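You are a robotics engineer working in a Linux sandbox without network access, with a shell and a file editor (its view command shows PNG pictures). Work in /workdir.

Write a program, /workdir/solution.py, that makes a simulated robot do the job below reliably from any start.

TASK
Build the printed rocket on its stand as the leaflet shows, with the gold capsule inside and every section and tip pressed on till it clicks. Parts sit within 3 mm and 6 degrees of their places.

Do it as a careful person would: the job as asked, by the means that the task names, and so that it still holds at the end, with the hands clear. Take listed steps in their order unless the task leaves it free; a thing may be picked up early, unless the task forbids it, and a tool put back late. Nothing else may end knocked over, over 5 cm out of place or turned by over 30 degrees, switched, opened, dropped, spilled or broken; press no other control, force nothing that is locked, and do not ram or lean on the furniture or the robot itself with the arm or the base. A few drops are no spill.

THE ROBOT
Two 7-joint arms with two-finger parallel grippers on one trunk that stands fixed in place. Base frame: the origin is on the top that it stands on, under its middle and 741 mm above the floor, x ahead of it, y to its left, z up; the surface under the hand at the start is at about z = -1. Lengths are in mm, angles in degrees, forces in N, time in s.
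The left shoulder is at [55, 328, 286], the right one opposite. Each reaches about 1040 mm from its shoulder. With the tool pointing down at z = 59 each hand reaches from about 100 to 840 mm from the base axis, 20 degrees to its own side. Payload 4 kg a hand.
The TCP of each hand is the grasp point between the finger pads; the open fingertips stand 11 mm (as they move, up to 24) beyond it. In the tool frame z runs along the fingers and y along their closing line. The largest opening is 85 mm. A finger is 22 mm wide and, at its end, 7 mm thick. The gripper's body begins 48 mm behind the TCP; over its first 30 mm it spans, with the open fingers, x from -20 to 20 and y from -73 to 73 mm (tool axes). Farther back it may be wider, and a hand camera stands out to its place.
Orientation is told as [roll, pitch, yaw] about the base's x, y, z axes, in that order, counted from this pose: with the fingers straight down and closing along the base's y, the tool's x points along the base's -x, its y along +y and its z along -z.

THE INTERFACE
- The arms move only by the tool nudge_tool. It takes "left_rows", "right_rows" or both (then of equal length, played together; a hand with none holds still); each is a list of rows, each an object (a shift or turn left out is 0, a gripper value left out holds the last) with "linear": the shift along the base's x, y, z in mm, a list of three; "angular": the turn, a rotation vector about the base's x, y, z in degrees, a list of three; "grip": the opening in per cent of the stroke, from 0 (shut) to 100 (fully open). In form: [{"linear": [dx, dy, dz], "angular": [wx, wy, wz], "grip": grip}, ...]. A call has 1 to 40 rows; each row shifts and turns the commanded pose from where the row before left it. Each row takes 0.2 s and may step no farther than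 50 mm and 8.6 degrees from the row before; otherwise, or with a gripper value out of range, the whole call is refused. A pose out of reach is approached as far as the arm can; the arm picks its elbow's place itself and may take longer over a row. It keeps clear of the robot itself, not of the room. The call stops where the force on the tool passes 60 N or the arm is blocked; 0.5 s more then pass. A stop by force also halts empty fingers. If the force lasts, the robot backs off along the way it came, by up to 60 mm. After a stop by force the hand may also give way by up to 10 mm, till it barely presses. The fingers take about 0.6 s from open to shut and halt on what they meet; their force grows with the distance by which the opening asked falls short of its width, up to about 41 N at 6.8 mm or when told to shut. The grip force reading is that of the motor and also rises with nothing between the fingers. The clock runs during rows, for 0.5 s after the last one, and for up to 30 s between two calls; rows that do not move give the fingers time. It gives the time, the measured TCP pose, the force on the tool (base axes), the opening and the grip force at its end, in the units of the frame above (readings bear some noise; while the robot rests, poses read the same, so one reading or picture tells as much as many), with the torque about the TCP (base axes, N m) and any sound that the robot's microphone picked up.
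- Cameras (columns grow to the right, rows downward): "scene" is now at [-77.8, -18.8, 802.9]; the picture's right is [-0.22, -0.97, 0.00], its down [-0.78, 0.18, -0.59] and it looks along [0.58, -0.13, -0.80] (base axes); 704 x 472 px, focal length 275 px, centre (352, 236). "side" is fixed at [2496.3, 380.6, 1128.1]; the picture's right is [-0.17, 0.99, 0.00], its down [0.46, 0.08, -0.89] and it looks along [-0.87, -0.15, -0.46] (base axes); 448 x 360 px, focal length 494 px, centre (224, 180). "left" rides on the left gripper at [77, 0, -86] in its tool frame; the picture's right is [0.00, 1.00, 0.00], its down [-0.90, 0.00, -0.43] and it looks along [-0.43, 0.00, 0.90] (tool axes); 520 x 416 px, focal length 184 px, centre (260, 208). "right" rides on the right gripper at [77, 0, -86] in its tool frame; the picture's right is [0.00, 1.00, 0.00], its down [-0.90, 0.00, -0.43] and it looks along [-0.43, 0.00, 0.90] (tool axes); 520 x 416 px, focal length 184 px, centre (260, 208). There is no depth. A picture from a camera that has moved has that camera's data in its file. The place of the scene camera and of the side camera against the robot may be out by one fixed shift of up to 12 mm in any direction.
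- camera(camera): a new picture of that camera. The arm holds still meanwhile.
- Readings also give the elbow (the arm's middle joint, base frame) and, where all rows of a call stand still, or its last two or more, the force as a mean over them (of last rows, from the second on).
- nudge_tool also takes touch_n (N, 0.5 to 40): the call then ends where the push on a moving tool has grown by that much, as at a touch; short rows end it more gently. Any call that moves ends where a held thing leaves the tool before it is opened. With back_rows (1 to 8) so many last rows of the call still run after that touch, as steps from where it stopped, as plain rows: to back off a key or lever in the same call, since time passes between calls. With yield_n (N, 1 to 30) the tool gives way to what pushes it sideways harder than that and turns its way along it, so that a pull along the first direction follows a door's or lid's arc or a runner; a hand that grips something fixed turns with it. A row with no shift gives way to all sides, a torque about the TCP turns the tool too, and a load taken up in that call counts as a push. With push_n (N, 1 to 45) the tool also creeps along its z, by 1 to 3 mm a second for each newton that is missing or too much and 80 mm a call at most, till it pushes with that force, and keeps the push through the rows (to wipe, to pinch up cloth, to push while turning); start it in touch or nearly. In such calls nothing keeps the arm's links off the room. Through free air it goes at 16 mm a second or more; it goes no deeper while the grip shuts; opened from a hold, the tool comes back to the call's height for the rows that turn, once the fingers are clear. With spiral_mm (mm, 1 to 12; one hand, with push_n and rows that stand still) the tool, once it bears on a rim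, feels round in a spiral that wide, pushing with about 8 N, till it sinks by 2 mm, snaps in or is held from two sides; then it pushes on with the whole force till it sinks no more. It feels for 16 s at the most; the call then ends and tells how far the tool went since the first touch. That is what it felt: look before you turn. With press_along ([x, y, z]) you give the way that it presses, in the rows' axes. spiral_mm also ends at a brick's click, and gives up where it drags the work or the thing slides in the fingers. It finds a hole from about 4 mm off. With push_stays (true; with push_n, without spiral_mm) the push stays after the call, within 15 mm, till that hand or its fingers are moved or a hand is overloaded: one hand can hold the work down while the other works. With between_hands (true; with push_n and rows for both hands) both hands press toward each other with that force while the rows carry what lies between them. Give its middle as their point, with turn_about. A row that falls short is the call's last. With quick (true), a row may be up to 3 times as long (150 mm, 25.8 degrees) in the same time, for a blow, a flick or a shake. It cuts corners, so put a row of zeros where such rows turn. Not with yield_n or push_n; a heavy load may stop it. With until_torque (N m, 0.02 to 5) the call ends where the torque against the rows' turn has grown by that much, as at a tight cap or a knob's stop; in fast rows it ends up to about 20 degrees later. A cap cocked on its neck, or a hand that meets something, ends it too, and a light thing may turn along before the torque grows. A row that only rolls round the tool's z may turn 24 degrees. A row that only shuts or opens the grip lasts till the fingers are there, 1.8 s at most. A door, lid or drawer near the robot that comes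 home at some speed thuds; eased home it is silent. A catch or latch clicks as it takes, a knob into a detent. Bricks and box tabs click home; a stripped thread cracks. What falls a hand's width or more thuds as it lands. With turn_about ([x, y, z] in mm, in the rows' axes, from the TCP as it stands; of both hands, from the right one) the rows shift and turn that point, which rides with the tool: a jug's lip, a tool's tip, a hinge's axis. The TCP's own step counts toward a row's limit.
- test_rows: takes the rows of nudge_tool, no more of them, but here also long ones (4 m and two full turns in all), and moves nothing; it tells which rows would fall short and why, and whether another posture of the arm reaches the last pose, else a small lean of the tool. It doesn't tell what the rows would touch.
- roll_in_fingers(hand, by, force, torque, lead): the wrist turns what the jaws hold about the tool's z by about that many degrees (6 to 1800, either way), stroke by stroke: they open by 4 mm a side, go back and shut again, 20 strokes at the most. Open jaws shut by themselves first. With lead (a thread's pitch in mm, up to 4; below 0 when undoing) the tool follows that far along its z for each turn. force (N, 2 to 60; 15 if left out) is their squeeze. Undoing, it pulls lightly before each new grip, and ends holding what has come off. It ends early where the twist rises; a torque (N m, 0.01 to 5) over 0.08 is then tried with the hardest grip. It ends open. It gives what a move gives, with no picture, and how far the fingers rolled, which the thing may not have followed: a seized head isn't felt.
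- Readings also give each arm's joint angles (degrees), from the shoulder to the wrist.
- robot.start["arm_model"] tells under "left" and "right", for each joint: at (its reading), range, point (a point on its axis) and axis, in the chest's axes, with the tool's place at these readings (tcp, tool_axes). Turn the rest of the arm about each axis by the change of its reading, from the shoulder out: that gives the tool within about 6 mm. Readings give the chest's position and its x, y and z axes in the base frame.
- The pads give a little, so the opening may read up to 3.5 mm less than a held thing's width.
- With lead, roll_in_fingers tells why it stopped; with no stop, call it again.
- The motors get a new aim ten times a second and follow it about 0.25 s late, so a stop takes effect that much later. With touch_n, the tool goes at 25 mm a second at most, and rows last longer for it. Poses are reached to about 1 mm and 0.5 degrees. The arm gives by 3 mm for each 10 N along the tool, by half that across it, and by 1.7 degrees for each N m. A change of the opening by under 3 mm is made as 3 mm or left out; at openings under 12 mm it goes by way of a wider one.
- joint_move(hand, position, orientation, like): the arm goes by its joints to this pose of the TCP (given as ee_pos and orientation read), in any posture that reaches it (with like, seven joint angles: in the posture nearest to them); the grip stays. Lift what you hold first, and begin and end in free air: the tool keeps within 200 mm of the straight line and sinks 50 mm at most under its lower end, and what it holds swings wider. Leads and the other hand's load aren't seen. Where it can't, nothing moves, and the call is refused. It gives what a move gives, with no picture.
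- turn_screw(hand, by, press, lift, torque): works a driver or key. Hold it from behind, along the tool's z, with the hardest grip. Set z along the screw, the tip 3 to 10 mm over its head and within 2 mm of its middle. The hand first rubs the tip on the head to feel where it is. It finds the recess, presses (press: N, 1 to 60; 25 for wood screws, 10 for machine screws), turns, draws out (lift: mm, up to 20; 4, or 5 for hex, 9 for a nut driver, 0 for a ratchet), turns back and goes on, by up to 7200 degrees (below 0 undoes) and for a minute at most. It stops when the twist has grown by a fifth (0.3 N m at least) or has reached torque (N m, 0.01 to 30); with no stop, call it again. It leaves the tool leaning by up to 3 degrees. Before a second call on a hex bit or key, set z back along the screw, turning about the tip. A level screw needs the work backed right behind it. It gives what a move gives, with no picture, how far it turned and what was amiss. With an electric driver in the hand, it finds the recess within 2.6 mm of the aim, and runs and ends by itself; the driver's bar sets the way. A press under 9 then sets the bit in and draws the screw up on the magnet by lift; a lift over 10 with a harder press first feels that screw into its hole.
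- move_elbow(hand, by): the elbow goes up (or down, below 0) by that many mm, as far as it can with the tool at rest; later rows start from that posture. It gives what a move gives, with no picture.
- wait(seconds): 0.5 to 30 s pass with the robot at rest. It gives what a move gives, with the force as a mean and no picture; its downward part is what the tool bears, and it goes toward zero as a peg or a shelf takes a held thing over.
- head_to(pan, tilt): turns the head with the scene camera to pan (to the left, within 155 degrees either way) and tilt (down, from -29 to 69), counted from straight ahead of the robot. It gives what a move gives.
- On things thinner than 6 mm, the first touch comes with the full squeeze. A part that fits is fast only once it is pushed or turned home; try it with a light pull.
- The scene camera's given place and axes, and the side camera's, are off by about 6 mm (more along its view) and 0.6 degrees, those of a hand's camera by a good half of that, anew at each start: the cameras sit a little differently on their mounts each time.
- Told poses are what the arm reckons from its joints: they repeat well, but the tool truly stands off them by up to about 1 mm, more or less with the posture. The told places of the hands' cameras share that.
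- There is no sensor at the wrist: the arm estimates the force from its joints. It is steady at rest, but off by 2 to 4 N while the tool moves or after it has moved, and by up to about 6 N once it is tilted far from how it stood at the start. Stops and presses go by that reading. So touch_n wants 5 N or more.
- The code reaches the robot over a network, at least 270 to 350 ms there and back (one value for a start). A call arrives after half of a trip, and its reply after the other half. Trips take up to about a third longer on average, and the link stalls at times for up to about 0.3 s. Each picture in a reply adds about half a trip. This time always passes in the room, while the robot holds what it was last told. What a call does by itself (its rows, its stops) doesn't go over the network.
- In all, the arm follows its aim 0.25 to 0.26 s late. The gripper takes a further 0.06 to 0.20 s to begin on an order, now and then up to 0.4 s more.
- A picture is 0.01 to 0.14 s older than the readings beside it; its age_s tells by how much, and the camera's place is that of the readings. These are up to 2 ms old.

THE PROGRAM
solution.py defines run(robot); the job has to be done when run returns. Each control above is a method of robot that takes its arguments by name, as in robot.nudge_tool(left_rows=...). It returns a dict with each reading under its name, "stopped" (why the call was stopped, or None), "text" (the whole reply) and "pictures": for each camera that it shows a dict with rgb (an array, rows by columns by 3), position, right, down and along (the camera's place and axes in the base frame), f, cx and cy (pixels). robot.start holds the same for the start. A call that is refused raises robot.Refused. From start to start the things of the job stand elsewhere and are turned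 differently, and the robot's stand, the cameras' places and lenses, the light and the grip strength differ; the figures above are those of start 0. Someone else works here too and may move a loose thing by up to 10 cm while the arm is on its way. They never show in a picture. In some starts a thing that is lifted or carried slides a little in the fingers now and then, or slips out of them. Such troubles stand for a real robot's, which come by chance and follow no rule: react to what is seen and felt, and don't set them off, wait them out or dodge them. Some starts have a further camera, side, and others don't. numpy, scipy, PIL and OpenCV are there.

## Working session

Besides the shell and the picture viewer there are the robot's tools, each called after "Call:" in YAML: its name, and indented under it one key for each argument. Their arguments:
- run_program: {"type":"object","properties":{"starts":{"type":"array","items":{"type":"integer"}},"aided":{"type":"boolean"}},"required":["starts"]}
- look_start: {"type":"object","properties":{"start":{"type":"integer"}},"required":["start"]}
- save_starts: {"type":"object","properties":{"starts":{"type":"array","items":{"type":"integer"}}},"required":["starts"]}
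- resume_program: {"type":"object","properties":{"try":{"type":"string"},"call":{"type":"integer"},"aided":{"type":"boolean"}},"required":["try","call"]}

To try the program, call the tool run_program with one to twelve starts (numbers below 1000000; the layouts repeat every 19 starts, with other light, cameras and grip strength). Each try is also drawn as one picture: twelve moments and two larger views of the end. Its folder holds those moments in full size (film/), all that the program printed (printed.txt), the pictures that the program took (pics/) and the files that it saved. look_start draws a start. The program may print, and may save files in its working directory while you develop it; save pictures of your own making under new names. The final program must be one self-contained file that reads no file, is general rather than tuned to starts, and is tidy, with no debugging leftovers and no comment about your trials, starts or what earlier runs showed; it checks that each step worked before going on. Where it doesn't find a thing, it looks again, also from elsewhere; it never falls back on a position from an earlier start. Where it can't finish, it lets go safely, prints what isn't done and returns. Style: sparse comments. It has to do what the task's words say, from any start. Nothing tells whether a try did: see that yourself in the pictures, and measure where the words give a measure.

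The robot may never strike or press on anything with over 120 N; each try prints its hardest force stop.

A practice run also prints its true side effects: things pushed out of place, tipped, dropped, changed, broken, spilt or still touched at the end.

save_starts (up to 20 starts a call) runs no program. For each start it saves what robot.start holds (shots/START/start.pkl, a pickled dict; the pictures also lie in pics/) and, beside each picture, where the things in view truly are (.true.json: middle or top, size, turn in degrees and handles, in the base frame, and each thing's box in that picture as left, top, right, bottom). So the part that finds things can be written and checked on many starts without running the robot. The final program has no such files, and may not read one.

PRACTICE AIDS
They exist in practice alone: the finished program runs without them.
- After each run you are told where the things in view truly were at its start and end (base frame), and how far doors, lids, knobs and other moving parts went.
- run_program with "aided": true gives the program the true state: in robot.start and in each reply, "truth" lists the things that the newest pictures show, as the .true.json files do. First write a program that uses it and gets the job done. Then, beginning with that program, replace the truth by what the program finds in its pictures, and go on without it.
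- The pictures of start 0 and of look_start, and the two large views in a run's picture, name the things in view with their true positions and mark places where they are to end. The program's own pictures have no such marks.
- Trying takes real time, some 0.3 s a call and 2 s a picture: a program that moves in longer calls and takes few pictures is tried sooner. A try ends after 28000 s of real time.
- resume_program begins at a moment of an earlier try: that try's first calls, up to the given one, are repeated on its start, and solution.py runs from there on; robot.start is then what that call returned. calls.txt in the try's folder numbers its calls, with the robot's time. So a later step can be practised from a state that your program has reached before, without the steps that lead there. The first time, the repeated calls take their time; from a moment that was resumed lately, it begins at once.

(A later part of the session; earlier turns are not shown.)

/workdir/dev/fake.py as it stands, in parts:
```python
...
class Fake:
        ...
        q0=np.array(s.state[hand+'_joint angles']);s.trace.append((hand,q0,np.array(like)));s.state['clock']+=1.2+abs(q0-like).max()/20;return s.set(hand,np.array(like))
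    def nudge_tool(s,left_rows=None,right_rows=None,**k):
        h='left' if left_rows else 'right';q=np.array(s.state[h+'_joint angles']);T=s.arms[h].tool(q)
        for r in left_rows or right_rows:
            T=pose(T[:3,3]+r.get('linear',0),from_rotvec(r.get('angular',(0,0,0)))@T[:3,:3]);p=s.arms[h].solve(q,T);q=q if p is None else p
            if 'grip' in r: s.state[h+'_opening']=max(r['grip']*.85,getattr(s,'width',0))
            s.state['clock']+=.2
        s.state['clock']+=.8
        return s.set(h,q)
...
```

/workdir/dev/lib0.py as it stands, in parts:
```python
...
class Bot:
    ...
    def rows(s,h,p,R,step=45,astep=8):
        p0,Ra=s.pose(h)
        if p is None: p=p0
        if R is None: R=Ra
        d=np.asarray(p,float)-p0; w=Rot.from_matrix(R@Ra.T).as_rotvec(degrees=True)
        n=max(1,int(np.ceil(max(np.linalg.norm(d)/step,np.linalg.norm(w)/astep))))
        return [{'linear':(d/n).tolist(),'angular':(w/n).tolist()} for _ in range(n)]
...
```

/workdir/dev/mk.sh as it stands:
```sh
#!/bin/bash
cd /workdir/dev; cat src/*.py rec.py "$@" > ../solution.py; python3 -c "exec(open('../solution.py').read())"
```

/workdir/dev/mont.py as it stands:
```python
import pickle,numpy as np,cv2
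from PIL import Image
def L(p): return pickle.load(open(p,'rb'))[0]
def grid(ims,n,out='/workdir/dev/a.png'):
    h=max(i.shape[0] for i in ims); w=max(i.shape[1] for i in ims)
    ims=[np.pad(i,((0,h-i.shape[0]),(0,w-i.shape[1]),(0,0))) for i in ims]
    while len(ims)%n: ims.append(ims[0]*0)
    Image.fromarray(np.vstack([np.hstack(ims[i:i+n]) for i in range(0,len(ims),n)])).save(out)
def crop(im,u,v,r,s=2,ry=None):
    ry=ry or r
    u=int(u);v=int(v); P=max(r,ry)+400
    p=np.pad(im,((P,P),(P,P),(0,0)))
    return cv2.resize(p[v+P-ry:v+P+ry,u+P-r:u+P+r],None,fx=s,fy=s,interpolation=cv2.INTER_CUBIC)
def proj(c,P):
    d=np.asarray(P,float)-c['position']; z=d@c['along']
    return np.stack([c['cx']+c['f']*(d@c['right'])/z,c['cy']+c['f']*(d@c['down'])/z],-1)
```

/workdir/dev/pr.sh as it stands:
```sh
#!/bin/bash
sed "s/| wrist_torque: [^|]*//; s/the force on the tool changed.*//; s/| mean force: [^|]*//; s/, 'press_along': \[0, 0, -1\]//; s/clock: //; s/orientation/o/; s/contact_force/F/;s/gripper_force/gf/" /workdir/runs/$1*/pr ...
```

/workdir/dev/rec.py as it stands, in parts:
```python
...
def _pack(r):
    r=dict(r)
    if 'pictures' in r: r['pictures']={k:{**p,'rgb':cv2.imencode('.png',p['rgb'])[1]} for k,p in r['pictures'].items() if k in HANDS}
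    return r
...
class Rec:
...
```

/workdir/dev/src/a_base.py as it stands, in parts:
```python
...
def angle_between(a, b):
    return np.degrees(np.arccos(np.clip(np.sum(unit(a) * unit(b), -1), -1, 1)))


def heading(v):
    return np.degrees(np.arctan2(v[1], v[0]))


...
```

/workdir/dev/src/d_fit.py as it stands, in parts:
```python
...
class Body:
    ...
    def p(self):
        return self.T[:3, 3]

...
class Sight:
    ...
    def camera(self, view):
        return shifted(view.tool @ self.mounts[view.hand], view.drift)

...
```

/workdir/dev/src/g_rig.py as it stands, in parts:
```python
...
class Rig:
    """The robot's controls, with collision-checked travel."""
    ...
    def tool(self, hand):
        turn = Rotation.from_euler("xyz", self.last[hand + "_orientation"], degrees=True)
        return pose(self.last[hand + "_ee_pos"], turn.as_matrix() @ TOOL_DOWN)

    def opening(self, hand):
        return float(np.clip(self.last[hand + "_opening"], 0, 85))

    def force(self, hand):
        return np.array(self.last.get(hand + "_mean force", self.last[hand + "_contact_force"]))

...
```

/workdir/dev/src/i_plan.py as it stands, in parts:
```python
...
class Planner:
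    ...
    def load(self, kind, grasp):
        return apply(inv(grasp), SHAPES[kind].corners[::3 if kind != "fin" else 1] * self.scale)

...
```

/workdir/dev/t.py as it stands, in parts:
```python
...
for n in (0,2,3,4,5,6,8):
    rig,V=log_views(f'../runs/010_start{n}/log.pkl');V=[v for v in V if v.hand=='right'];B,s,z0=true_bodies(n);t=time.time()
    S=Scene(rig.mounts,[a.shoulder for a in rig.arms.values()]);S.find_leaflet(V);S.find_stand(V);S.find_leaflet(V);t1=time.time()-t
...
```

```bash
cd /workdir/dev; sed -i "s/for k,p in r\['pictures'\].items() if k in HANDS}/for k,p in r['pictures'].items() if k in HANDS or 'arm_model' in r or len(r['pictures'])==1}/" rec.py
cat > tr.py <<'EOF'

# ---- dev tracing
import traceback
_TF=[None,None]
def tr(*a):
    R=_TF[1];s=f'[{R.n if R else 0}] '+' '.join(str(x) for x in a)
    if _TF[0]: _TF[0].write(s+'\n');_TF[0].flush()
def _wrap(cls,name,before=None,after=None):
    f=getattr(cls,name)
    def g(s,*a,**k):
        t=time.process_time()
        if before: tr(name,before(s,*a,**k))
        r=f(s,*a,**k)
        if after: tr(' '+name,'->',after(s,r,*a,**k),*(['cpu %.0f'%(time.process_time()-t)] if time.process_time()-t>3 else []))
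        return r
    setattr(cls,name,g)
def _b(b): return f'{b.kind} {b.p} yaw {heading(b.T[:3,0]):.1f} tilt {angle_between(b.axis,Z):.1f} q{b.quality:.2f}'
def _st(s,h): return f"at {s.tool(h)[:3,3]} F {s.force(h)} op {s.opening(h):.1f} t {s.last['clock']:.0f} {s.last.get('heard') or ''} {str(s.last['stopped'] or '')[:50]}"
def install():
    _wrap(Job,'add',lambda s,k:'=========== '+k)
    _wrap(Job,'survey',None,lambda s,r:'\n   '.join([f'scale {s.scene.scale:.3f} floor {s.scene.floor:.1f}']+[_b(b) for b in s.scene.built+s.scene.loose]))
    _wrap(Job,'pick',lambda s,b,p,sp:f'{_b(b)} {p.hand} cost {p.cost:.0f} lean {angle_between(p.source[:3,2],-Z):.0f}/{angle_between(p.target[:3,2],-Z):.0f} w {p.width:.1f}',lambda s,r,*a:f'{r} '+_st(s.rig,s.hand))
    _wrap(Job,'check_held',None,lambda s,r,v:f'{r} {s.scene.held[0].p} ax {s.scene.held[0].axis*57.3} score {s.scene.held[0].score:.2f}')
    _wrap(Job,'sight_rocket',None,lambda s,r,v,*a:f'{r:.2f} drift {v.drift}')
    _wrap(Job,'verify',None,lambda s,r,b,*a:_b(b))
    for n in ('press','stage','recover','search','set_down','calibrate'): _wrap(Job,n,lambda s,*a,**k:'')
    _wrap(Scene,'confirm',None,lambda s,r,b,*a:f'{r} '+_b(b))
    for n in ('lower','push','unload','grip'): _wrap(Rig,n,None,lambda s,r,h,*a,**k:f'{[round(float(x),1) for x in a]} {k or ""} {r} '+_st(s,h))
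    note=Rig.note
    def n2(s,reply):
        if reply.get('heard'): tr('HEARD',reply['heard'])
        return note(s,reply)
    Rig.note=n2
_print=print
def print(*a,**k):
    tr('PRINT',*a);_print(*a,**k)
_run=run
_done=[]
def run(robot,**k):
    if not _done: install();_done.append(1)
    _TF[0]=open('trace.txt','w');_TF[1]=R=Rec(robot,**k)
    try: _run(R)
    except EndOfLog as e: tr('END',e)
    except BaseException:
        tr(traceback.format_exc());_print(traceback.format_exc()[-400:])
    tr('cpu %.0f'%time.process_time())
EOF
./mk.sh tr.py; cat ../runs/010_start0/calls.txt | head -5
```

```text
1 1.3 s nudge_tool
2 3.0 s nudge_tool
3 5.7 s joint_move
4 5.9 s camera
5 9.1 s joint_move
```

Call:
run_program:
  starts: [0]

```text
start 0: the program ran to its end; ended at 996 s after 511 calls; force stops 0; side effects: none; picture: runs/011_start0/film.png
truly, at the start (base frame, mm): rocket stand middle [695.0, 85.0, 19.0], turned 10.0 degrees; tail section middle [522.0, -209.0, 30.0], turned -65.0 degrees; fin middle [230.0, -78.0, 27.0], turned -16.0 degrees; fin middle [240.0, -41.0, 27.0], turned -16.0 degrees; fin middle [251.0, -4.0, 27.0], turned -16.0 degrees; fin middle [261.0, 34.0, 27.0], turned -16.0 degrees; capsule middle [674.0, -162.0, 12.0], turned 90.0 degrees; booster middle [626.0, -226.0, 36.0], turned 107.0 degrees; booster middle [781.0, -78.0, 36.0], turned 169.0 degrees; collar middle [351.0, 100.0, 10.0], turned -167.0 degrees; tank section middle [599.0, -101.0, 23.0], turned 53.0 degrees; band middle [849.0, 145.0, 10.0], turned 7.0 degrees; cabin section middle [947.0, 133.0, 17.0], turned -56.0 degrees; nose cone middle [530.0, 30.0, 21.0], turned 5.0 degrees; booster tip middle [477.0, -127.0, 9.0], turned 41.0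 degrees; booster tip middle [379.0, -140.0, 9.0], turned -89.0 degrees
truly, at the end (base frame, mm): rocket stand middle [696.0, 86.0, 19.0], turned 10.0 degrees; tail section middle [696.0, 86.0, 54.0], turned 9.0 degrees; fin middle [657.0, 81.0, 52.0], turned -176.0 degrees; fin middle [705.0, 47.0, 52.0], turned -75.0 degrees; fin middle [736.0, 92.0, 52.0], turned 9.0 degrees; fin middle [690.0, 125.0, 52.0], turned 99.0 degrees; capsule middle [674.0, -162.0, 12.0], turned 90.0 degrees; booster middle [720.0, 119.0, 60.0], turned 140.0 degrees; booster middle [773.0, 201.0, 11.0], turned -128.0 degrees; collar middle [696.0, 86.0, 88.0], turned 112.0 degrees; tank section middle [599.0, -101.0, 23.0], turned 53.0 degrees; band middle [849.0, 145.0, 10.0], turned 7.0 degrees; cabin section middle [947.0, 133.0, 17.0], turned -56.0 degrees; nose cone middle [530.0, 30.0, 21.0], turned 5.0 degrees; booster tip middle [690.0, 40.0, 22.0], turned -27.0 degrees; booster tip middle [813.0, 103.0, 9.0], turned -82.0 degrees
tip: the tip does not go in
tip: it slipped out of the fingers
  [422] refused joint_move: it found no way there; nothing moved
  [424] refused joint_move: it found no way there; nothing moved
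tip: the tip is not on its seat
tip: the tip is not on its seat
tip: the tip is not on its seat
Traceback (most recent call last):
  File "solution.py", line 1679, in run
    try: _run(R)
         ~~~~^^^
  File "solution.py", line 1595, in run
    job.build()
    ~~~~~~~~~^^
  File "solution.py", line 1590, in build
    raise Failed(f"the {kind} could not be put on")
<run_path>.Failed: the tip could not be put on
```

```bash
cd /workdir/runs/011_start0; wc trace.txt; ls; du -sh .; sed -n 1,110p trace.txt | cut -c1-170
```

```text
  419  5834 29938 trace.txt
calls.txt
film
film.png
log.pkl
pics
printed.txt
solution.py
trace.txt
76M	.
[17] calibrate 
[18]  grip -> [85.0]  None at [ 593.5 -169.7  329.7] F [1.4 1.7 2.4] op 85.0 t 46  
[26]  survey -> scale 1.077 floor -1.0
   stand [695.1  84.6  -1. ] yaw 9.8 tilt 0.0 q0.59
   nose [528.2  60.4  22.9] yaw 94.9 tilt 92.0 q0.87
   fin [206.1 -69.9   3.4] yaw -14.6 tilt 0.0 q0.65
   fin [217.2 -33.2   3.5] yaw -15.8 tilt 0.0 q0.67
   fin [227.6   4.    3.5] yaw -15.7 tilt 0.0 q0.71
   fin [238.1  41.2   3.4] yaw -17.0 tilt 0.0 q0.65
   tank [ 599.1 -100.5   -1.1] yaw -0.0 tilt 0.0 q0.80
   booster [ 626.1 -225.5   -1. ] yaw 0.0 tilt 0.0 q0.85
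   booster [781.8 -77.7  -1.1] yaw -0.0 tilt 0.0 q0.87
   tip [ 464.7 -129.9   15.4] yaw -164.2 tilt 114.0 q0.82
   tip [ 385.  -127.5   15.4] yaw 65.3 tilt 114.0 q0.82
   band [849.8 144.5  -1. ] yaw -0.0 tilt 0.0 q0.78
   capsule [ 674.4 -162.    -1. ] yaw -0.0 tilt 0.0 q0.72
   collar [351.2 100.9  -1.1] yaw 0.0 tilt 0.0 q0.73
   tail [ 522.4 -209.1   -1. ] yaw 24.2 tilt 0.0 q0.68
   cabin [947.8 132.4  -1.1] yaw -0.0 tilt 0.0 q0.69 cpu 16
[26] add =========== tail
[26] pick tail [ 522.4 -209.1   -1. ] yaw 24.2 tilt 0.0 q0.68 right cost 23 lean 15/15 w 47.4
[27]  grip -> [59.4]  None at [596.3 137.2 126.2] F [2.6 2.7 1.2] op 59.2 t 68  
[29]  confirm -> True tail [ 522.1 -209.3   -1. ] yaw 24.9 tilt 0.0 q0.83
[31]  confirm -> True tail [ 522.  -209.5   -1. ] yaw 25.1 tilt 0.0 q0.83
[33]  grip -> [0.0]  None at [ 521.  -207.1   52.7] F [2.3 0.7 3.7] op 47.2 t 78  
[34]  pick -> True at [ 520.6 -206.9  141. ] F [ 1.3  0.8 -0.4] op 47.2 t 80  
[36]  check_held -> False [-11.   -0.3  52.8] ax [ 14.7   0.  -55.4] score 0.83
[36]  sight_rocket -> 0.63 drift [0.  0.1 0.1]
[38]  check_held -> False [-11.   -0.3  52.8] ax [ 14.7   0.1 -55.4] score 0.83
[38]  sight_rocket -> 0.61 drift [0.2 0.5 0.2]
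[40]  lower -> [13.0]  False at [692.5  82.3  82.1] F [1.9 0.  1.9] op 47.2 t 91  
[43]  lower -> [9.8, 2.5, 8.0]  False at [692.7  82.7  76.3] F [-3.8 -4.1 16.2] op 47.2 t 95  
[44]  push -> [12.0]  None at [692.8  82.7  76.3] F [-2.6 -3.4 13.6] op 47.2 t 97  
[45]  unload -> []  None at [693.   82.7  76.4] F [-0.   0.3  2.3] op 47.2 t 99  
[46]  grip -> [55.2]  None at [694.3  82.7  77.4] F [1.2 1.1 1.9] op 56.0 t 100  
[48]  sight_rocket -> 0.80 drift [-0.8  0.5  0.2]
[48]  verify -> tail [695.1  84.6  22.7] yaw -170.3 tilt 0.0 q0.00
[48] add =========== fin
[48] pick fin [206.1 -69.9   3.4] yaw -14.6 tilt 0.0 q0.65 right cost 49 lean 15/15 w 4.3
[49]  grip -> [20.0]  None at [694.1  82.3 120.4] F [0.6 1.5 0.5] op 20.0 t 104  
[52]  confirm -> True fin [205.4 -71.2   3.4] yaw -15.3 tilt 0.0 q0.84
[54]  confirm -> True fin [205.4 -71.1   3.4] yaw -15.5 tilt 0.0 q0.82
[56]  grip -> [0.0]  None at [234.1 -78.6  46.3] F [ 2.5 -0.4  2.4] op 4.4 t 119  
[57]  pick -> True at [233.9 -78.6 130.4] F [ 0.2  1.4 -0.2] op 4.4 t 121  
[60]  check_held -> False [17.3 -0.3 49. ] ax [ 14.7  -0.1 -55.4] score 0.84
[60]  sight_rocket -> 0.73 drift [-0.4  0.2  0.2]
[62]  check_held -> True [17.1 -0.3 46.4] ax [ 16.4  -0.2 -54.9] score 0.86
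[62]  sight_rocket -> 0.70 drift [-0.6  0.3  0.1]
[64]  lower -> [13.0]  False at [651.6  76.5 107.5] F [1.3 0.1 2.8] op 4.4 t 138  
[65]  lower -> [43.0, 2.5, 8.0]  True at [652.2  76.4  71.8] F [1.4 0.8 4. ] op 4.4 t 142  stopped in row 18 (right hand): the force on the t
[68]  lower -> [7.3, 2.5, 14.0]  False at [651.9  77.3  71.4] F [-11.3  -7.1  29.9] op 4.4 t 147  
[69]  push -> [12.0]  None at [652.4  77.9  71.8] F [-7.  -4.8 17.8] op 4.4 t 149  
[70]  unload -> []  None at [652.6  77.9  72. ] F [-1.3 -1.   2.7] op 4.4 t 150  
[71]  grip -> [14.0]  None at [653.3  78.8  73.2] F [ 0.4 -0.6  2.1] op 14.0 t 151  
[73]  sight_rocket -> 0.67 drift [-0.9  0.1  0.1]
[73]  verify -> fin [681.3  82.5  29.1] yaw -171.1 tilt 0.0 q0.00
[73] add =========== fin
[73] pick fin [217.2 -33.2   3.5] yaw -15.8 tilt 0.0 q0.67 right cost 73 lean 22/23 w 4.3
[74]  grip -> [20.0]  None at [653.1  78.7 120.7] F [-0.1  0.8  1.4] op 20.0 t 156  
[76]  confirm -> True fin [217.3 -33.7   3.5] yaw -15.7 tilt 0.0 q0.90
[78]  confirm -> True fin [217.3 -34.    3.5] yaw -15.6 tilt 0.0 q0.85
[80]  grip -> [0.0]  None at [248.6 -42.2  46.9] F [ 2.  -0.1  2.4] op 4.4 t 165  
[81]  pick -> True at [249.  -41.6 131.2] F [ 2.1 -0.7 -0.8] op 4.4 t 167  
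[83]  check_held -> False [-13.5  -0.1  52.5] ax [-22.1  -0.1 -52.9] score 0.83
[83]  sight_rocket -> 0.73 drift [-0.7 -0.3  0.2]
[85]  check_held -> True [-10.7  -0.3  52.1] ax [-25.8  -0.1 -51.2] score 0.82
[85]  sight_rocket -> 0.76 drift [-1.  -0.2  0.5]
[87]  lower -> [13.0]  True at [703.1  36.9 117.6] F [ 0.7 -0.1  2.7] op 4.4 t 178  stopped in row 7 (right hand): the force on the to
[87]  unload -> []  None at [703.1  36.9 117.6] F [ 0.7 -0.1  2.7] op 4.4 t 178  stopped in row 7 (right hand): the force on the to
[89]  check_held -> False [-10.7  -0.2  52.1] ax [-25.8  -0.1 -51.1] score 0.72
[89]  sight_rocket -> 0.75 drift [-0.7 -0.3  0.6]
[91]  lower -> [13.0]  True at [703.4  38.  118.2] F [ 3.9 -0.5  2.4] op 4.4 t 184  stopped in row 7 (right hand): the force on the to
[92]  push -> [10.0] {'spiral_mm': 3} None at [702.5  32.   69. ] F [ 2.7 -1.7  8.4] op 4.4 t 197  stopped in row 6 (right hand): it sank and bears a
[93]  push -> [12.0]  None at [702.7  31.7  68.7] F [ 1.1 -2.2  9.8] op 4.4 t 199  
[95]  unload -> []  None at [703.5  31.8  69.4] F [2.  0.7 2.4] op 4.4 t 202  
[96]  grip -> [14.0]  None at [705.3  30.3  71.6] F [ 2.1 -1.4  1.7] op 14.0 t 204  
[98]  sight_rocket -> 0.54 drift [-0.8 -0.2  0.2]
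[98]  verify -> fin [695.5  69.3  29.1] yaw -78.2 tilt 0.0 q0.00
[98] add =========== fin
[98] pick fin [227.6   4.    3.5] yaw -15.7 tilt 0.0 q0.71 right cost 89 lean 23/22 w 4.3
[99]  grip -> [20.0]  None at [704.6  30.1 117.6] F [ 1.6 -1.1  1.1] op 20.0 t 208  
[103]  confirm -> True fin [227.    3.8   3.5] yaw -15.6 tilt 0.0 q0.85
[105]  confirm -> True fin [226.6   3.9   3.5] yaw -15.5 tilt 0.0 q0.76
[107]  grip -> [0.0]  None at [254.6  -3.1  47.3] F [1.7 0.8 3.4] op 4.4 t 225  
[108]  pick -> True at [254.5  -3.3 130.5] F [1.  0.7 0.9] op 4.4 t 227  
[110]  check_held -> True [41.4 -0.2 30.3] ax [-20.3  -0.3 -53.6] score 0.82
[112]  check_held -> False [41.4 -0.2 30.3] ax [-20.3  -0.3 -53.6] score 0.84
[112]  sight_rocket -> 0.44 drift [-1.2 -0.1  0.2]
[114]  check_held -> False [41.4 -0.2 30.3] ax [-20.3  -0.3 -53.6] score 0.83
[114]  sight_rocket -> 0.41 drift [-1.4  0.   0.4]
[116]  lower -> [13.0]  False at [738.7  92.4 111.4] F [2.1 1.9 3. ] op 4.4 t 241  
[119]  lower -> [43.6, 2.5, 8.0]  False at [739.6  92.7  72.3] F [-1.9 -2.4 17.7] op 4.4 t 248  
[120]  push -> [12.0]  None at [739.8  92.9  71.8] F [-2.6 -2.8 14.5] op 4.4 t 250  
[121]  unload -> []  None at [739.6  92.7  72.7] F [ 0.6 -0.   3.7] op 4.4 t 251  
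[122]  grip -> [14.0]  None at [740.3  92.9  73.3] F [ 1.4 -0.1  2.8] op 14.0 t 253  
[124]  sight_rocket -> 0.67 drift [-1.4  0.1  0.2]
[124]  verify -> fin [709.   87.1  29.1] yaw 10.6 tilt 0.0 q0.00
[124] add =========== fin
[124] pick fin [238.1  41.2   3.4] yaw -17.0 tilt 0.0 q0.65 left cost 86 lean 0/0 w 4.3
[126] calibrate 
[127]  grip -> [85.0]  None at [240.1 330.1 325.2] F [ 1.7 -0.6  0.1] op 85.0 t 265  
[137]  grip -> [20.0]  None at [600.9 138.9 126.5] F [-0.3  0.2  0. ] op 19.6 t 295  
[140]  confirm -> True fin [237.6  41.8   3.4] yaw -15.0 tilt 0.0 q0.82
[142]  confirm -> True fin [237.5  41.6   3.4] yaw -14.7 tilt 0.0 q0.81
[144]  grip -> [0.0]  None at [262.   35.6  45.3] F [-0.6  0.3  0.6] op 4.4 t 308  
[145]  pick -> True at [262.2  35.5 129.5] F [ 0.   0.  -1.2] op 4.4 t 310  
[148]  check_held -> False [-25.2   0.2  41.8] ax [ -0.1   0.  -57.3] score 0.74
[148]  sight_rocket -> 0.70 drift [-1.  -1.1  0.3]
[150]  check_held -> False [-25.3   0.2  41.8] ax [ -0.    0.  -57.3] score 0.78
[150]  sight_rocket -> 0.72 drift [-1.  -1.   0.2]
```

View /workdir/runs/011_start0/film.png

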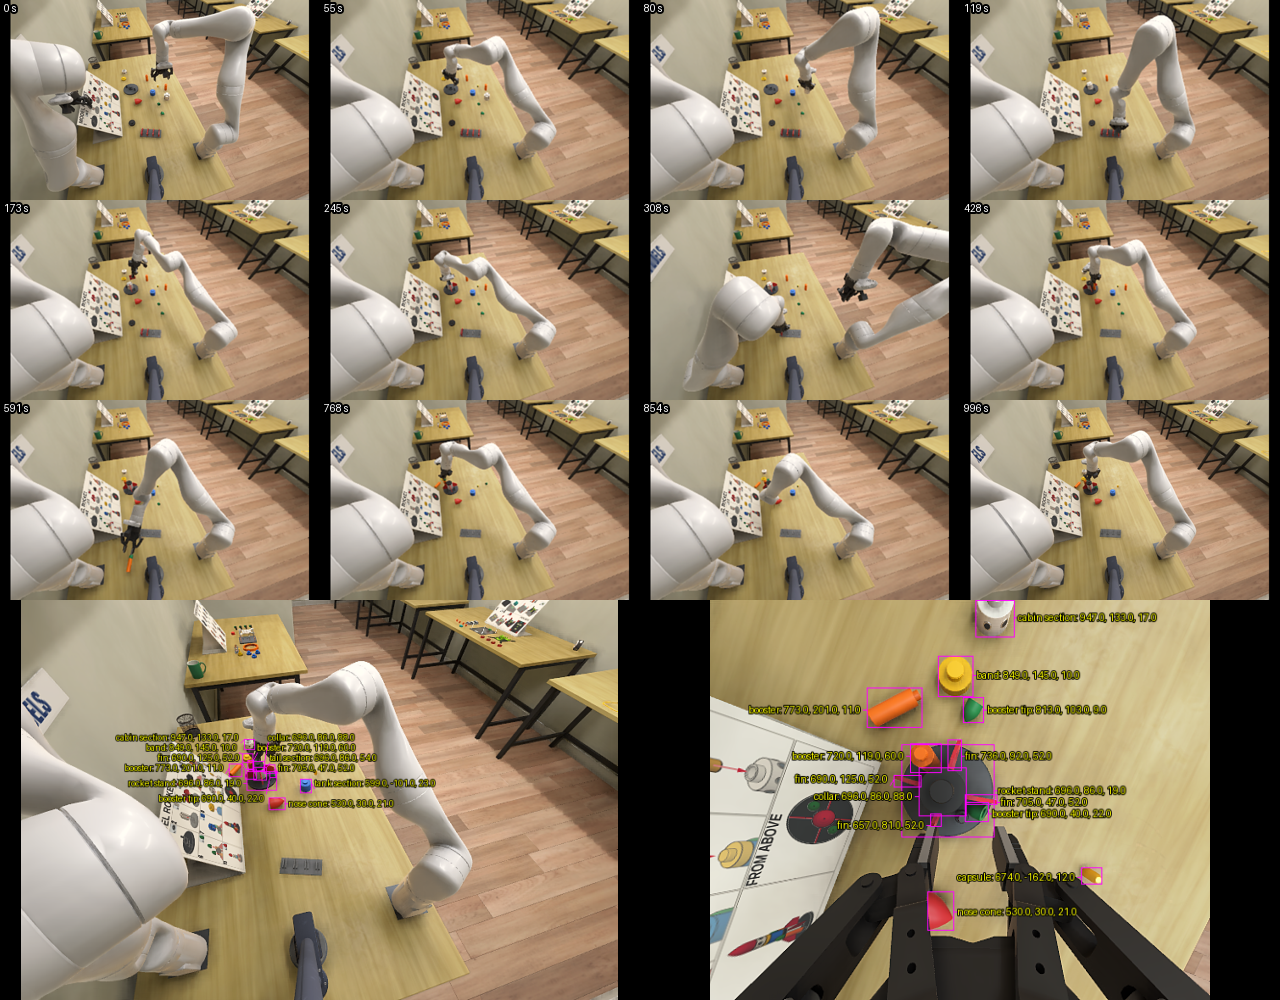

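```bash
cd /workdir/runs/011_start0; sed -n 111,260p trace.txt | grep -v 'confirm\|grip -> \[[1-9]' | cut -c1-150; df -h /workdir | tail -1
```

```text
[152]  lower -> [13.0]  False at [689.3 125.4 109.4] F [0.6 1.3 2.2] op 4.4 t 324  
[155]  lower -> [42.7, 2.5, 8.0]  False at [689.7 125.4  70.5] F [-4.7  1.1 17.9] op 4.4 t 331  
[156]  push -> [12.0]  None at [689.9 125.2  70.6] F [-5.   0.8 14.3] op 4.4 t 332  
[157]  unload -> []  None at [689.8 125.3  70.6] F [ 0.1 -0.8  3.9] op 4.4 t 334  
[160]  sight_rocket -> 0.61 drift [-1.6 -1.2  0.2]
[160]  verify -> fin [692.6  99.1  29.1] yaw 99.1 tilt 0.0 q0.00
[160] add =========== collar
[160] pick collar [351.2 100.9  -1.1] yaw 0.0 tilt 0.0 q0.73 left cost 38 lean 0/0 w 47.4
[167]  grip -> [0.0]  None at [351.5 100.4  22.6] F [-1.7 -0.9  0.6] op 47.2 t 352  
[168]  pick -> True at [351.5 100.4 111.7] F [ 1.  -0.4 -0.3] op 47.2 t 354  
[170]  check_held -> False [ 0.4  0.4 23.9] ax [  0.1   0.  -57.3] score 0.66
[170]  sight_rocket -> 0.72 drift [-1.4 -0.4 -0.1]
[172]  check_held -> False [ 0.4  0.4 24. ] ax [  0.2   0.  -57.3] score 0.64
[172]  sight_rocket -> 0.67 drift [-1.3 -0.3 -0.2]
[174]  lower -> [13.0]  True at [696.3  85.9 108.2] F [ 0.2 -1.7 -0.5] op 47.2 t 365  stopped in row 8 (left hand): the force on the too
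[174]  unload -> []  None at [696.3  85.9 108.2] F [ 0.2 -1.7 -0.5] op 47.2 t 365  stopped in row 8 (left hand): the force on the too
[176]  check_held -> False [ 0.4  0.4 23.8] ax [  1.    0.  -57.3] score 0.63
[176]  sight_rocket -> 0.68 drift [-1.  -0.3 -0.2]
[180]  lower -> [13.0]  False at [695.6  84.6 101.6] F [-1.7 -0.7  6.2] op 47.2 t 372  
[181] HEARD snap
[181]  push -> [20.0]  None at [695.   84.7 100.4] F [-2.5 -1.1 16.6] op 47.2 t 374 snap 
[183]  unload -> []  None at [695.2  84.6 100.4] F [-0.  -0.3  3.6] op 47.2 t 377  
[186]  sight_rocket -> 0.62 drift [-1.  -0.5 -0.2]
[186]  verify -> collar [695.3  84.5  76.5] yaw -126.0 tilt 0.0 q0.00
[186] add =========== booster
[186] pick booster [781.8 -77.7  -1.1] yaw -0.0 tilt 0.0 q0.87 right cost 56 lean 15/15 w 23.7
[192]  pick -> False at [777.9 -78.5 165.4] F [1.6 0.1 1.7] op 36.0 t 398  
[192] add =========== booster
[192] pick booster [781.2 -78.   -1.1] yaw -0.0 tilt 0.0 q0.75 right cost 28 lean 15/15 w 23.7
[199]  grip -> [0.0]  None at [777.5 -79.8  75.9] F [2.4 0.4 2.8] op 23.6 t 407  
[200]  pick -> True at [777.3 -79.1 163.9] F [2.4 0.4 0.6] op 23.6 t 409  
[202]  check_held -> False [-16.   -0.3  75.6] ax [ 14.6  -0.  -55.4] score 0.73
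[202]  sight_rocket -> 0.63 drift [-1.5  0.5  0.3]
[204]  check_held -> False [-16.3  -0.3  75.6] ax [ 14.8  -0.  -55.4] score 0.67
[204]  sight_rocket -> 0.60 drift [-1.   0.4  0.5]
[206]  lower -> [13.0]  False at [669.6  47.  107.7] F [1.6 0.5 2.8] op 23.6 t 419  
[209]  lower -> [12.3, 2.5, 8.0]  False at [670.2  47.5  99.5] F [-4.7 -4.7 17.9] op 23.6 t 423  
[210]  push -> [12.0]  None at [670.6  47.6  99.4] F [-2.9 -3.6 14.2] op 23.6 t 425  
[211]  unload -> []  None at [670.9  47.5  99.5] F [ 1.4 -0.1  4.3] op 23.6 t 426  
[214]  sight_rocket -> 0.62 drift [-1.4  0.3  0.4]
[214]  verify -> booster [670.9  50.7  22.7] yaw -125.2 tilt 0.0 q0.00
[214] add =========== booster
[214] search 
[217] pick booster [ 625.5 -225.9   -1. ] yaw 0.0 tilt 0.0 q0.83 right cost 51 lean 23/23 w 23.7
[224]  grip -> [0.0]  None at [ 624.4 -227.    76.3] F [ 1.8 -0.4  2. ] op 23.2 t 446  
[225]  pick -> True at [ 625.3 -226.4  165. ] F [ 2.  -0.2 -0.2] op 23.2 t 448  
[227]  check_held -> False [-28.1  -0.   72.1] ax [ 21.7  -0.1 -53. ] score 0.70
[227]  sight_rocket -> 0.73 drift [-1.3  0.1  0.1]
[229]  check_held -> False [-28.   -0.1  72.1] ax [ 21.8  -0.2 -53. ] score 0.69
[229]  sight_rocket -> 0.72 drift [-1.4  0.1  0.1]
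[231]  lower -> [13.0]  False at [719.7 117.3 109.3] F [ 2.4 -0.4  3.6] op 23.2 t 461  
[234]  lower -> [13.4, 2.5, 8.0]  False at [720.6 118.1 101.8] F [-3.3 -4.2 20.3] op 23.2 t 465  
[235]  push -> [12.0]  None at [720.8 118.2 101.6] F [-1.8 -2.6 14.6] op 23.2 t 467  
[236]  unload -> []  None at [721.1 117.9 101.7] F [1.8 0.6 3.7] op 23.2 t 469  
[239]  sight_rocket -> 0.66 drift [-1.6 -0.2  0.1]
[239]  verify -> booster [719.1 118.6  22.7] yaw -125.2 tilt 0.0 q0.00
[239] add =========== tip
[239] pick tip [ 385.  -127.5   15.4] yaw 65.3 tilt 114.0 q0.82 right cost 193 lean 61/55 w 23.7
[248]  grip -> [0.0]  None at [ 379.8 -152.    28.5] F [ 3.4 -0.8  1.8] op 23.2 t 491  
[249]  pick -> True at [ 379.5 -152.5  116.7] F [ 3.5 -1.1  1.3] op 23.2 t 493  
[253]  check_held -> False [-0.  -0.2 27.7] ax [-46.8  -0.1 -33.1] score 0.87
[253]  sight_rocket -> 0.61 drift [-2.1  0.2  0.2]
[255]  check_held -> False [-0.1 -0.4 27.7] ax [-46.7  -0.1 -33.3] score 0.89
[255]  sight_rocket -> 0.59 drift [-2.3  0.   0.3]
[257]  lower -> [13.0]  True at [652.8  41.3 111.9] F [ 1.9 -0.4  3.9] op 23.2 t 511  stopped in row 8 (right hand): the force on the to
[257]  unload -> []  None at [652.8  41.3 111.9] F [ 1.9 -0.4  3.9] op 23.2 t 511  stopped in row 8 (right hand): the force on the to
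[259]  check_held -> False [-0.4 -0.4 27.7] ax [-46.6  -0.1 -33.3] score 0.71
[259]  sight_rocket -> 0.52 drift [-2.4 -0.   0.5]
[261]  lower -> [13.0]  True at [652.3  41.5 112.1] F [ 1.6 -0.6  2.4] op 23.2 t 516  stopped in row 7 (right hand): the force on the to
[262]  push -> [10.0] {'spiral_mm': 3} None at [654.5  42.7 109.7] F [ 1.9 -0.7 10.2] op 23.2 t 533  
[264]  unload -> []  None at [654.7  42.9 110.6] F [0.3 0.8 2.9] op 23.2 t 536  
[266]  check_held -> False [-0.3 -0.4 27.8] ax [-46.7  -0.1 -33.2] score 0.77
[266]  sight_rocket -> 0.54 drift [-2.5 -0.3  0.6]
[268]  lower -> [13.0]  True at [652.   41.6 109.9] F [1.4 0.1 4.7] op 23.2 t 542  stopped in row 9 (right hand): the force on the to
[269]  push -> [10.0] {'spiral_mm': 3} None at [652.9  39.6 109.3] F [ 0.9 -0.4 10.1] op 23.2 t 559  
[271]  unload -> []  None at [653.4  38.  110. ] F [2.4 2.  2.5] op 23.2 t 562  
[272] PRINT tip: the tip does not go in
[272] recover 
[272]  unload -> []  None at [653.4  42.3 116.5] F [ 3.4 -0.6  1.8] op 23.2 t 563  
[273] set_down 
[277]  check_held -> False [-0.3 -0.3 28. ] ax [-46.7   0.  -33.3] score 0.84
[279]  lower -> [18.0]  True at [139.7 115.5  29.6] F [ 3.4 -1.2  2.5] op 23.2 t 582  stopped in row 12 (right hand): the force on the t
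[279]  unload -> []  None at [139.7 115.5  29.6] F [ 3.4 -1.2  2.5] op 23.2 t 582  stopped in row 12 (right hand): the force on the t
[281] add =========== tip
[281] pick tip [118.3 126.8  15.5] yaw 150.0 tilt 114.0 q0.00 right cost 150 lean 59/55 w 23.7
[284]  pick -> False at [141.2 113.4 112.1] F [2.3 0.4 0.9] op 36.0 t 588  
[284] add =========== tip
[284] pick tip [112.  126.2  15.5] yaw 152.2 tilt 114.0 q0.57 right cost 148 lean 59/55 w 23.7
[290]  pick -> False at [135.8 113.7 108.9] F [ 2.9  0.  -0.4] op 36.0 t 596  
[290] add =========== tip
[290] pick tip [120.5 122.1  -1. ] yaw 0.0 tilt 0.0 q0.51 right cost 30 lean 10/10 w 23.7
[298]  pick -> False at [118.4 122.8 112.7] F [ 2.5 -0.9  1.4] op 36.0 t 612  
[298] add =========== tip
[298] stage 
[298] pick tip [ 465.5 -130.    15.5] yaw -165.9 tilt 114.0 q0.91 right cost 10 lean 1/1 w 23.7
[305]  grip -> [0.0]  None at [ 470.7 -128.4   27.9] F [2.2 0.2 2.9] op 23.2 t 624  
[306]  pick -> True at [ 470.3 -128.7  116.3] F [1.3 0.5 0.2] op 23.2 t 626  
[306] set_down 
[308]  check_held -> True [-8.3 -0.  15.3] ax [52.4 -0.  23.1] score 0.93
[310]  check_held -> False [-8.3 -0.  15.3] ax [52.4 -0.  23.1] score 0.94
[312]  lower -> [18.0]  True at [ 485.7 -191.7   28. ] F [1.7 1.4 3.6] op 23.2 t 636  stopped in row 12 (right hand): the force on the t
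[312]  unload -> []  None at [ 485.7 -191.7   28. ] F [1.7 1.4 3.6] op 23.2 t 636  stopped in row 12 (right hand): the force on the t
[314] add =========== tip
[314] pick tip [ 478.3 -188.2   15.5] yaw -30.0 tilt 114.0 q0.00 right cost 166 lean 59/55 w 23.7
[323]  grip -> [0.0]  None at [ 502.7 -201.6   24.7] F [ 3.4 -1.1  2.6] op 23.2 t 659  
[324]  pick -> True at [ 503.  -201.9  112.8] F [ 4.6 -1.  -0.3] op 23.2 t 661  
[327] HEARD thud
[327] PRINT tip: it slipped out of the fingers
[327] recover 
[328]  unload -> []  None at [ 730.6 -207.1  135.3] F [-0.1 -0.1  2.3] op 0.0 t 669 thud stopped (right hand): the held thing left the tool
[328]  unload -> []  None at [ 730.6 -207.1  135.3] F [-0.1 -0.1  2.3] op 0.0 t 669 thud stopped (right hand): the held thing left the tool
[329] add =========== tip
[329] search 
/dev/vda        252G  1.9G   80G   3% /
```

```bash
cd /workdir/dev; cat > pv.py <<'EOF'
# pv.py RUN n1 n2 ... [u v r zoom] : montage of camera calls
import sys,glob,pickle,cv2,numpy as np
from mont import grid,crop
run=glob.glob(f'/workdir/runs/{sys.argv[1]}*')[0];a=sys.argv[2:];c=None
if '-' in a: i=a.index('-');c=[float(x) for x in a[i+1:]];a=a[:i]
want=[int(x) for x in a];ims={}
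with open(run+'/log.pkl','rb') as f:
    while len(ims)<len(want):
        try: e=pickle.load(f)
        except EOFError: break
        if e[3] in want:
            P=e[2].get('pictures',{});h=e[1].get('camera') or e[1].get('hand') or ('left' if 'left_rows' in e[1] else 'right')
            if h in P:
                im=cv2.imdecode(P[h]['rgb'],1)
                if c: im=crop(im,c[0],c[1],int(c[2]),c[3]).copy()
                cv2.putText(im,str(e[3]),(3,14),0,.5,(0,255,255),1);ims[e[3]]=im
            else: print(e[3],e[0],'no picture')
ims=list(ims.values());grid(ims,max(1,min(len(ims),1300//ims[0].shape[1])))
EOF
python3 pv.py 011 255 257 259 262 266 269 271 272 277 - 260 170 55 4; grep -n confirm ../runs/011_start0/trace.txt | sed -n 13,19p
```

```text
257 nudge_tool no picture
262 nudge_tool no picture
269 nudge_tool no picture
271 nudge_tool no picture
272 nudge_tool no picture
143:[192]  confirm -> True booster [781.2 -78.   -1.1] yaw -0.0 tilt 0.0 q0.75
148:[195]  confirm -> True booster [781.1 -78.1  -1.1] yaw -0.0 tilt 0.0 q0.76
149:[197]  confirm -> True booster [781.2 -78.2  -1.1] yaw -0.0 tilt 0.0 q0.72
168:[220]  confirm -> True booster [ 625.8 -225.6   -1. ] yaw 0.0 tilt 0.0 q0.70
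169:[222]  confirm -> True booster [ 626.  -225.7   -1. ] yaw 0.0 tilt 0.0 q0.70
186:[244]  confirm -> True tip [ 384.5 -127.9   15.3] yaw 65.2 tilt 114.0 q0.80
187:[246]  confirm -> True tip [ 384.8 -128.1   15.3] yaw 65.3 tilt 114.0 q0.80
```

View /workdir/dev/a.png

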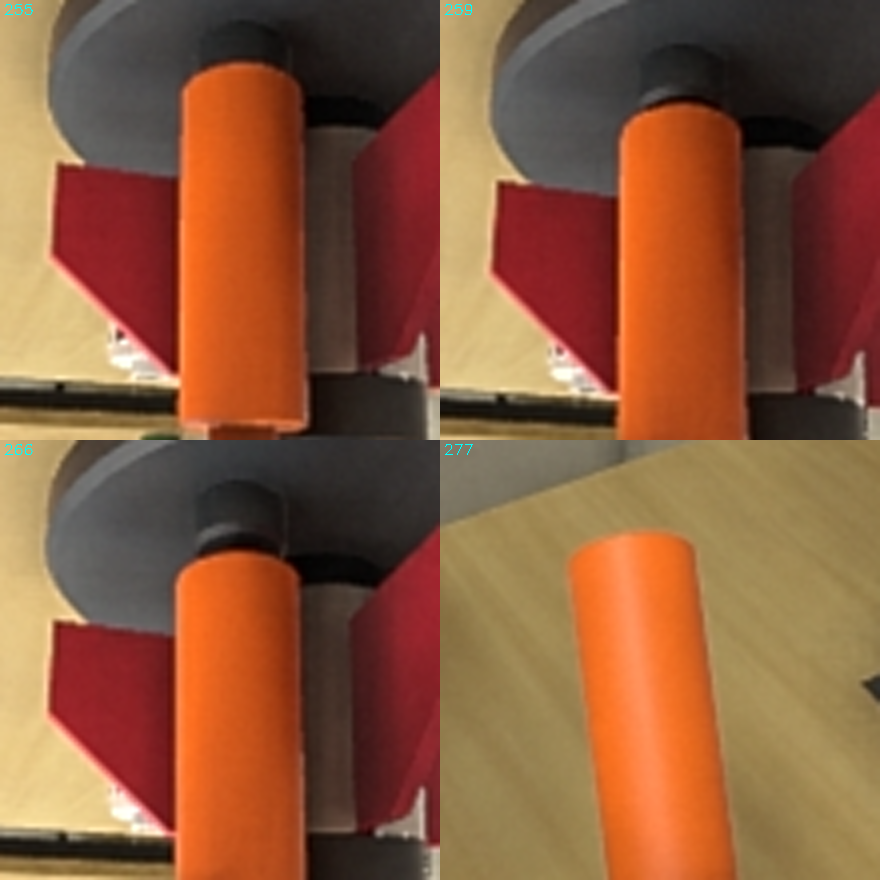

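```bash
cd /workdir/dev; python3 pv.py 011 255 259 266 277 - 260 235 40 4; cat > lg.py <<'EOF'
# lg.py RUN a b : calls a..b
import sys,glob,pickle,numpy as np
np.set_printoptions(precision=1,suppress=True)
run=glob.glob(f'/workdir/runs/{sys.argv[1]}*')[0];a,b=map(int,sys.argv[2:4])
with open(run+'/log.pkl','rb') as f:
    while True:
        try: e=pickle.load(f)
        except EOFError: break
        if e[3]>b: break
        if e[3]<a: continue
        k=dict(e[1]);h=k.pop('camera',None) or k.pop('hand',None) or ('left' if 'left_rows' in k else 'right');rows=k.pop(h+'_rows',None);r=e[2]
        d=f"{len(rows)}r {np.sum([x.get('linear',(0,0,0)) for x in rows],0)} g{rows[0].get('grip','')} "+' '.join(f'{x}={np.round(y,2)}' for x,y in k.items()) if rows else e[0]+(' '+str(np.array(k['like']).round()) if 'like' in k else '')
        if isinstance(r,str): print(e[3],d,r);continue
        if e[0]=='camera': print(e[3],'camera');continue
        print(e[3],h[0],d,'->',r[h+'_ee_pos'],'F',r.get(h+'_mean force',r[h+'_contact_force']),'op',r[h+'_opening'],r.get('heard') or '',(r['stopped'] or '').replace('stopped in ','').replace('the force on the tool','F')[:int(sys.argv[4]) if len(sys.argv)>4 else 140])
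EOF
python3 lg.py 011 254 272 300; python3 lg.py 011 173 183
```

```text
254 r 2r [  1.6  -0.5 -29.8] g  -> [651.9, 41.1, 119.4] F [2.1, 1.0, 4.5] op 23.2  
255 camera
256 r 2r [ 0.   0.3 -3.3] g  -> [652.0, 41.6, 116.5] F [2.1, -1.0, 3.7] op 23.2  
257 r 9r [  0.   0. -13.] g touch_n=6 -> [652.8, 41.3, 111.9] F [1.9, -0.4, 3.9] op 23.2  row 8 (right hand): F changed by as much as was asked; the commanded pose now lies on the row's line, as far along as the tool got
258 r 1r [-0.9  0.1  4.2] g  -> [651.2, 41.4, 116.3] F [2.2, 0.3, 1.3] op 23.2  
259 camera
260 r 2r [ 0.6 -0.  -0.6] g  -> [652.0, 40.7, 115.9] F [1.7, 1.0, 1.3] op 23.2  
261 r 9r [  0.   0. -13.] g touch_n=6 -> [652.3, 41.5, 112.1] F [1.6, -0.6, 2.4] op 23.2  row 7 (right hand): F changed by as much as was asked; the commanded pose now lies on the row's line, as far along as the tool got
262 r 6r [0 0 0] g push_n=10 press_along=[-0. -0. -1.] spiral_mm=3 -> [654.5, 42.7, 109.7] F [1.88, -0.72, 10.23] op 23.2  
263 r 3r [ 1.6 -0.1  5.3] g  -> [654.8, 42.9, 109.9] F [-0.23, 0.79, 6.53] op 23.2  
264 r 3r [0.3 0.7 3.3] g  -> [654.7, 42.9, 110.6] F [0.3, 0.81, 2.94] op 23.2  
265 r 2r [-2.9 -1.5  5.1] g  -> [652.1, 42.0, 115.5] F [2.2, -0.2, 2.1] op 23.2  
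266 camera
267 r 2r [-0.3 -0.5  0.2] g  -> [651.1, 41.2, 116.3] F [1.4, -0.2, 2.2] op 23.2  
268 r 9r [  0.   0. -13.] g touch_n=6 -> [652.0, 41.6, 109.9] F [1.4, 0.1, 4.7] op 23.2  row 9 (right hand): F changed by as much as was asked; the commanded pose now lies on the row's line, as far along as the tool got
269 r 6r [0 0 0] g push_n=10 press_along=[-0. -0. -1.] spiral_mm=3 -> [652.9, 39.6, 109.3] F [0.93, -0.39, 10.1] op 23.2  
270 r 3r [1.2 0.2 5.1] g  -> [652.8, 38.4, 109.6] F [3.04, 3.29, 5.04] op 23.2  
271 r 3r [1.3 1.4 2.9] g  -> [653.4, 38.0, 110.0] F [2.38, 2.04, 2.53] op 23.2  
272 r 2r [-1.6  3.5  5.7] g  -> [653.4, 42.3, 116.5] F [3.4, -0.6, 1.8] op 23.2  
173 l 2r [ 0.3  0.6 -3. ] g  -> [696.0, 86.9, 112.7] F [-0.4, -1.7, 1.5] op 47.2  
174 l 9r [  0.   0. -13.] g touch_n=6 -> [696.3, 85.9, 108.2] F [0.2, -1.7, -0.5] op 47.2  row 8 (left hand): F changed by as much as was asked; the commanded pose now lies on the row's line, as far along as the tool got
175 l 2r [-0.6 -0.3  5.1] g  -> [695.2, 86.0, 112.5] F [0.4, -2.0, -0.9] op 47.2  
176 camera
177 l 2r [ 0.2 -0.6  0.7] g  -> [695.4, 85.0, 113.3] F [-0.3, -2.3, -0.9] op 47.2  
178 l 9r [  0.   0. -13.] g touch_n=6 -> [695.6, 84.7, 101.7] F [-1.1, -0.8, 3.2] op 47.2  
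179 l 1r [ 0.   0.  -1.4] g touch_n=6 -> [695.6, 84.7, 101.6] F [-1.5, -0.9, 4.9] op 47.2  
180 l 1r [ 0.   0.  -1.3] g touch_n=6 -> [695.6, 84.6, 101.6] F [-1.7, -0.7, 6.2] op 47.2  
181 l 6r [0 0 0] g push_n=20 press_along=[-0.2  0.1 -1. ] -> [695.0, 84.7, 100.4] F [-2.5, -1.15, 16.57] op 47.2 snap 
182 l 4r [ 0.8 -1.4  8.8] g  -> [695.1, 84.7, 100.4] F [0.5, -1.62, 9.14] op 47.2  
183 l 3r [ 0.9 -1.1  5. ] g  -> [695.2, 84.6, 100.4] F [-0.03, -0.34, 3.56] op 47.2  
```

View /workdir/dev/a.png

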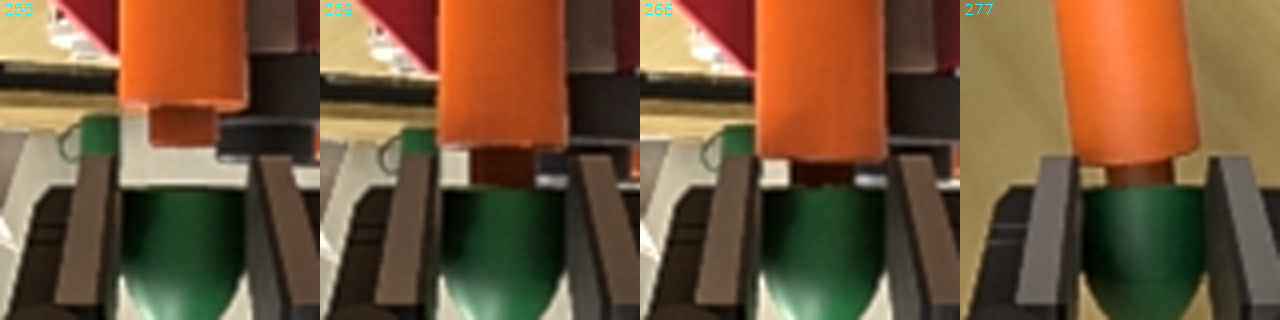

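```bash
cd /workdir/dev; cat > x1.py <<'EOF'

def run(robot):
    R=Rec(robot)
    def n(rows,**k):
        r=R.nudge_tool(right_rows=rows,**k);_print(R.n,r['right_ee_pos'],r['right_orientation'],r.get('right_mean force'),r.get('heard') or '',(r['stopped'] or '')[:40]);return r
    for i in range(9):
        n([{'linear':[0,0,-3]},{},{},{}])
        if i%2==0: R.camera(camera='right')
    R.camera(camera='right')
EOF
./mk.sh tr.py x1.py
```

```text
(no output)
```

Call:
resume_program:
  try: "011_start0"
  call: 256

```text
start 0: the program ran to its end; ended at 525 s after 15 calls; force stops 0; side effects: rk tip1 is still touched; picture: runs/012_start0/film.png
truly, at the start (base frame, mm): rocket stand middle [695.0, 85.0, 19.0], turned 10.0 degrees; tail section middle [522.0, -209.0, 30.0], turned -65.0 degrees; fin middle [230.0, -78.0, 27.0], turned -16.0 degrees; fin middle [240.0, -41.0, 27.0], turned -16.0 degrees; fin middle [251.0, -4.0, 27.0], turned -16.0 degrees; fin middle [261.0, 34.0, 27.0], turned -16.0 degrees; capsule middle [674.0, -162.0, 12.0], turned 90.0 degrees; booster middle [626.0, -226.0, 36.0], turned 107.0 degrees; booster middle [781.0, -78.0, 36.0], turned 169.0 degrees; collar middle [351.0, 100.0, 10.0], turned -167.0 degrees; tank section middle [599.0, -101.0, 23.0], turned 53.0 degrees; band middle [849.0, 145.0, 10.0], turned 7.0 degrees; cabin section middle [947.0, 133.0, 17.0], turned -56.0 degrees; nose cone middle [530.0, 30.0, 21.0], turned 5.0 degrees; booster tip middle [477.0, -127.0, 9.0], turned 41.0 degrees; booster tip middle [379.0, -140.0, 9.0], turned -89.0 degrees
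truly, at the end (base frame, mm): rocket stand middle [696.0, 85.0, 19.0], turned 10.0 degrees; tail section middle [697.0, 85.0, 54.0], turned 10.0 degrees; fin middle [657.0, 79.0, 52.0], turned -170.0 degrees; fin middle [704.0, 46.0, 52.0], turned -80.0 degrees; fin middle [736.0, 92.0, 52.0], turned 10.0 degrees; fin middle [690.0, 124.0, 52.0], turned 100.0 degrees; capsule middle [674.0, -162.0, 12.0], turned 90.0 degrees; booster middle [720.0, 119.0, 60.0], turned 133.0 degrees; booster middle [674.0, 52.0, 60.0], turned -150.0 degrees; collar middle [697.0, 85.0, 88.0], turned 112.0 degrees; tank section middle [599.0, -101.0, 23.0], turned 53.0 degrees; band middle [849.0, 145.0, 10.0], turned 7.0 degrees; cabin section middle [947.0, 133.0, 17.0], turned -56.0 degrees; nose cone middle [530.0, 30.0, 21.0], turned 5.0 degrees; booster tip middle [477.0, -127.0, 9.0], turned 41.0 degrees; booster tip middle [676.0, 53.0, 109.0], turned -152.0 degrees
1 [652.1, 41.4, 113.7] [-0.1, -54.0, 24.7] [1.43, -0.34, 4.02]  
3 [652.5, 41.7, 112.8] [-0.1, -54.2, 24.6] [1.41, -0.56, 6.54]  
4 [652.7, 41.3, 112.1] [0.0, -54.5, 24.6] [1.07, -0.15, 9.31]  
6 [653.1, 41.8, 111.6] [-0.1, -54.9, 24.6] [-0.14, -1.85, 12.51]  
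7 [653.9, 42.1, 111.3] [-0.1, -55.1, 24.6] [-0.57, -2.26, 14.83]  
9 [654.1, 42.3, 110.4] [-0.1, -55.4, 24.6] [-0.87, -1.79, 17.16]  
10 [654.5, 42.7, 109.9] [-0.1, -55.7, 24.6] [-1.06, -2.48, 19.67]  
12 [655.5, 43.3, 109.7] [-0.1, -55.9, 24.6] [-2.12, -2.97, 22.65]  
13 [655.6, 43.2, 109.4] [-0.1, -56.2, 24.6] [-1.9, -2.82, 24.61]
```

```bash
cd /workdir/dev; python3 pv.py 012 2 5 8 11 14 - 260 235 40 5
```

```text
(no output)
```

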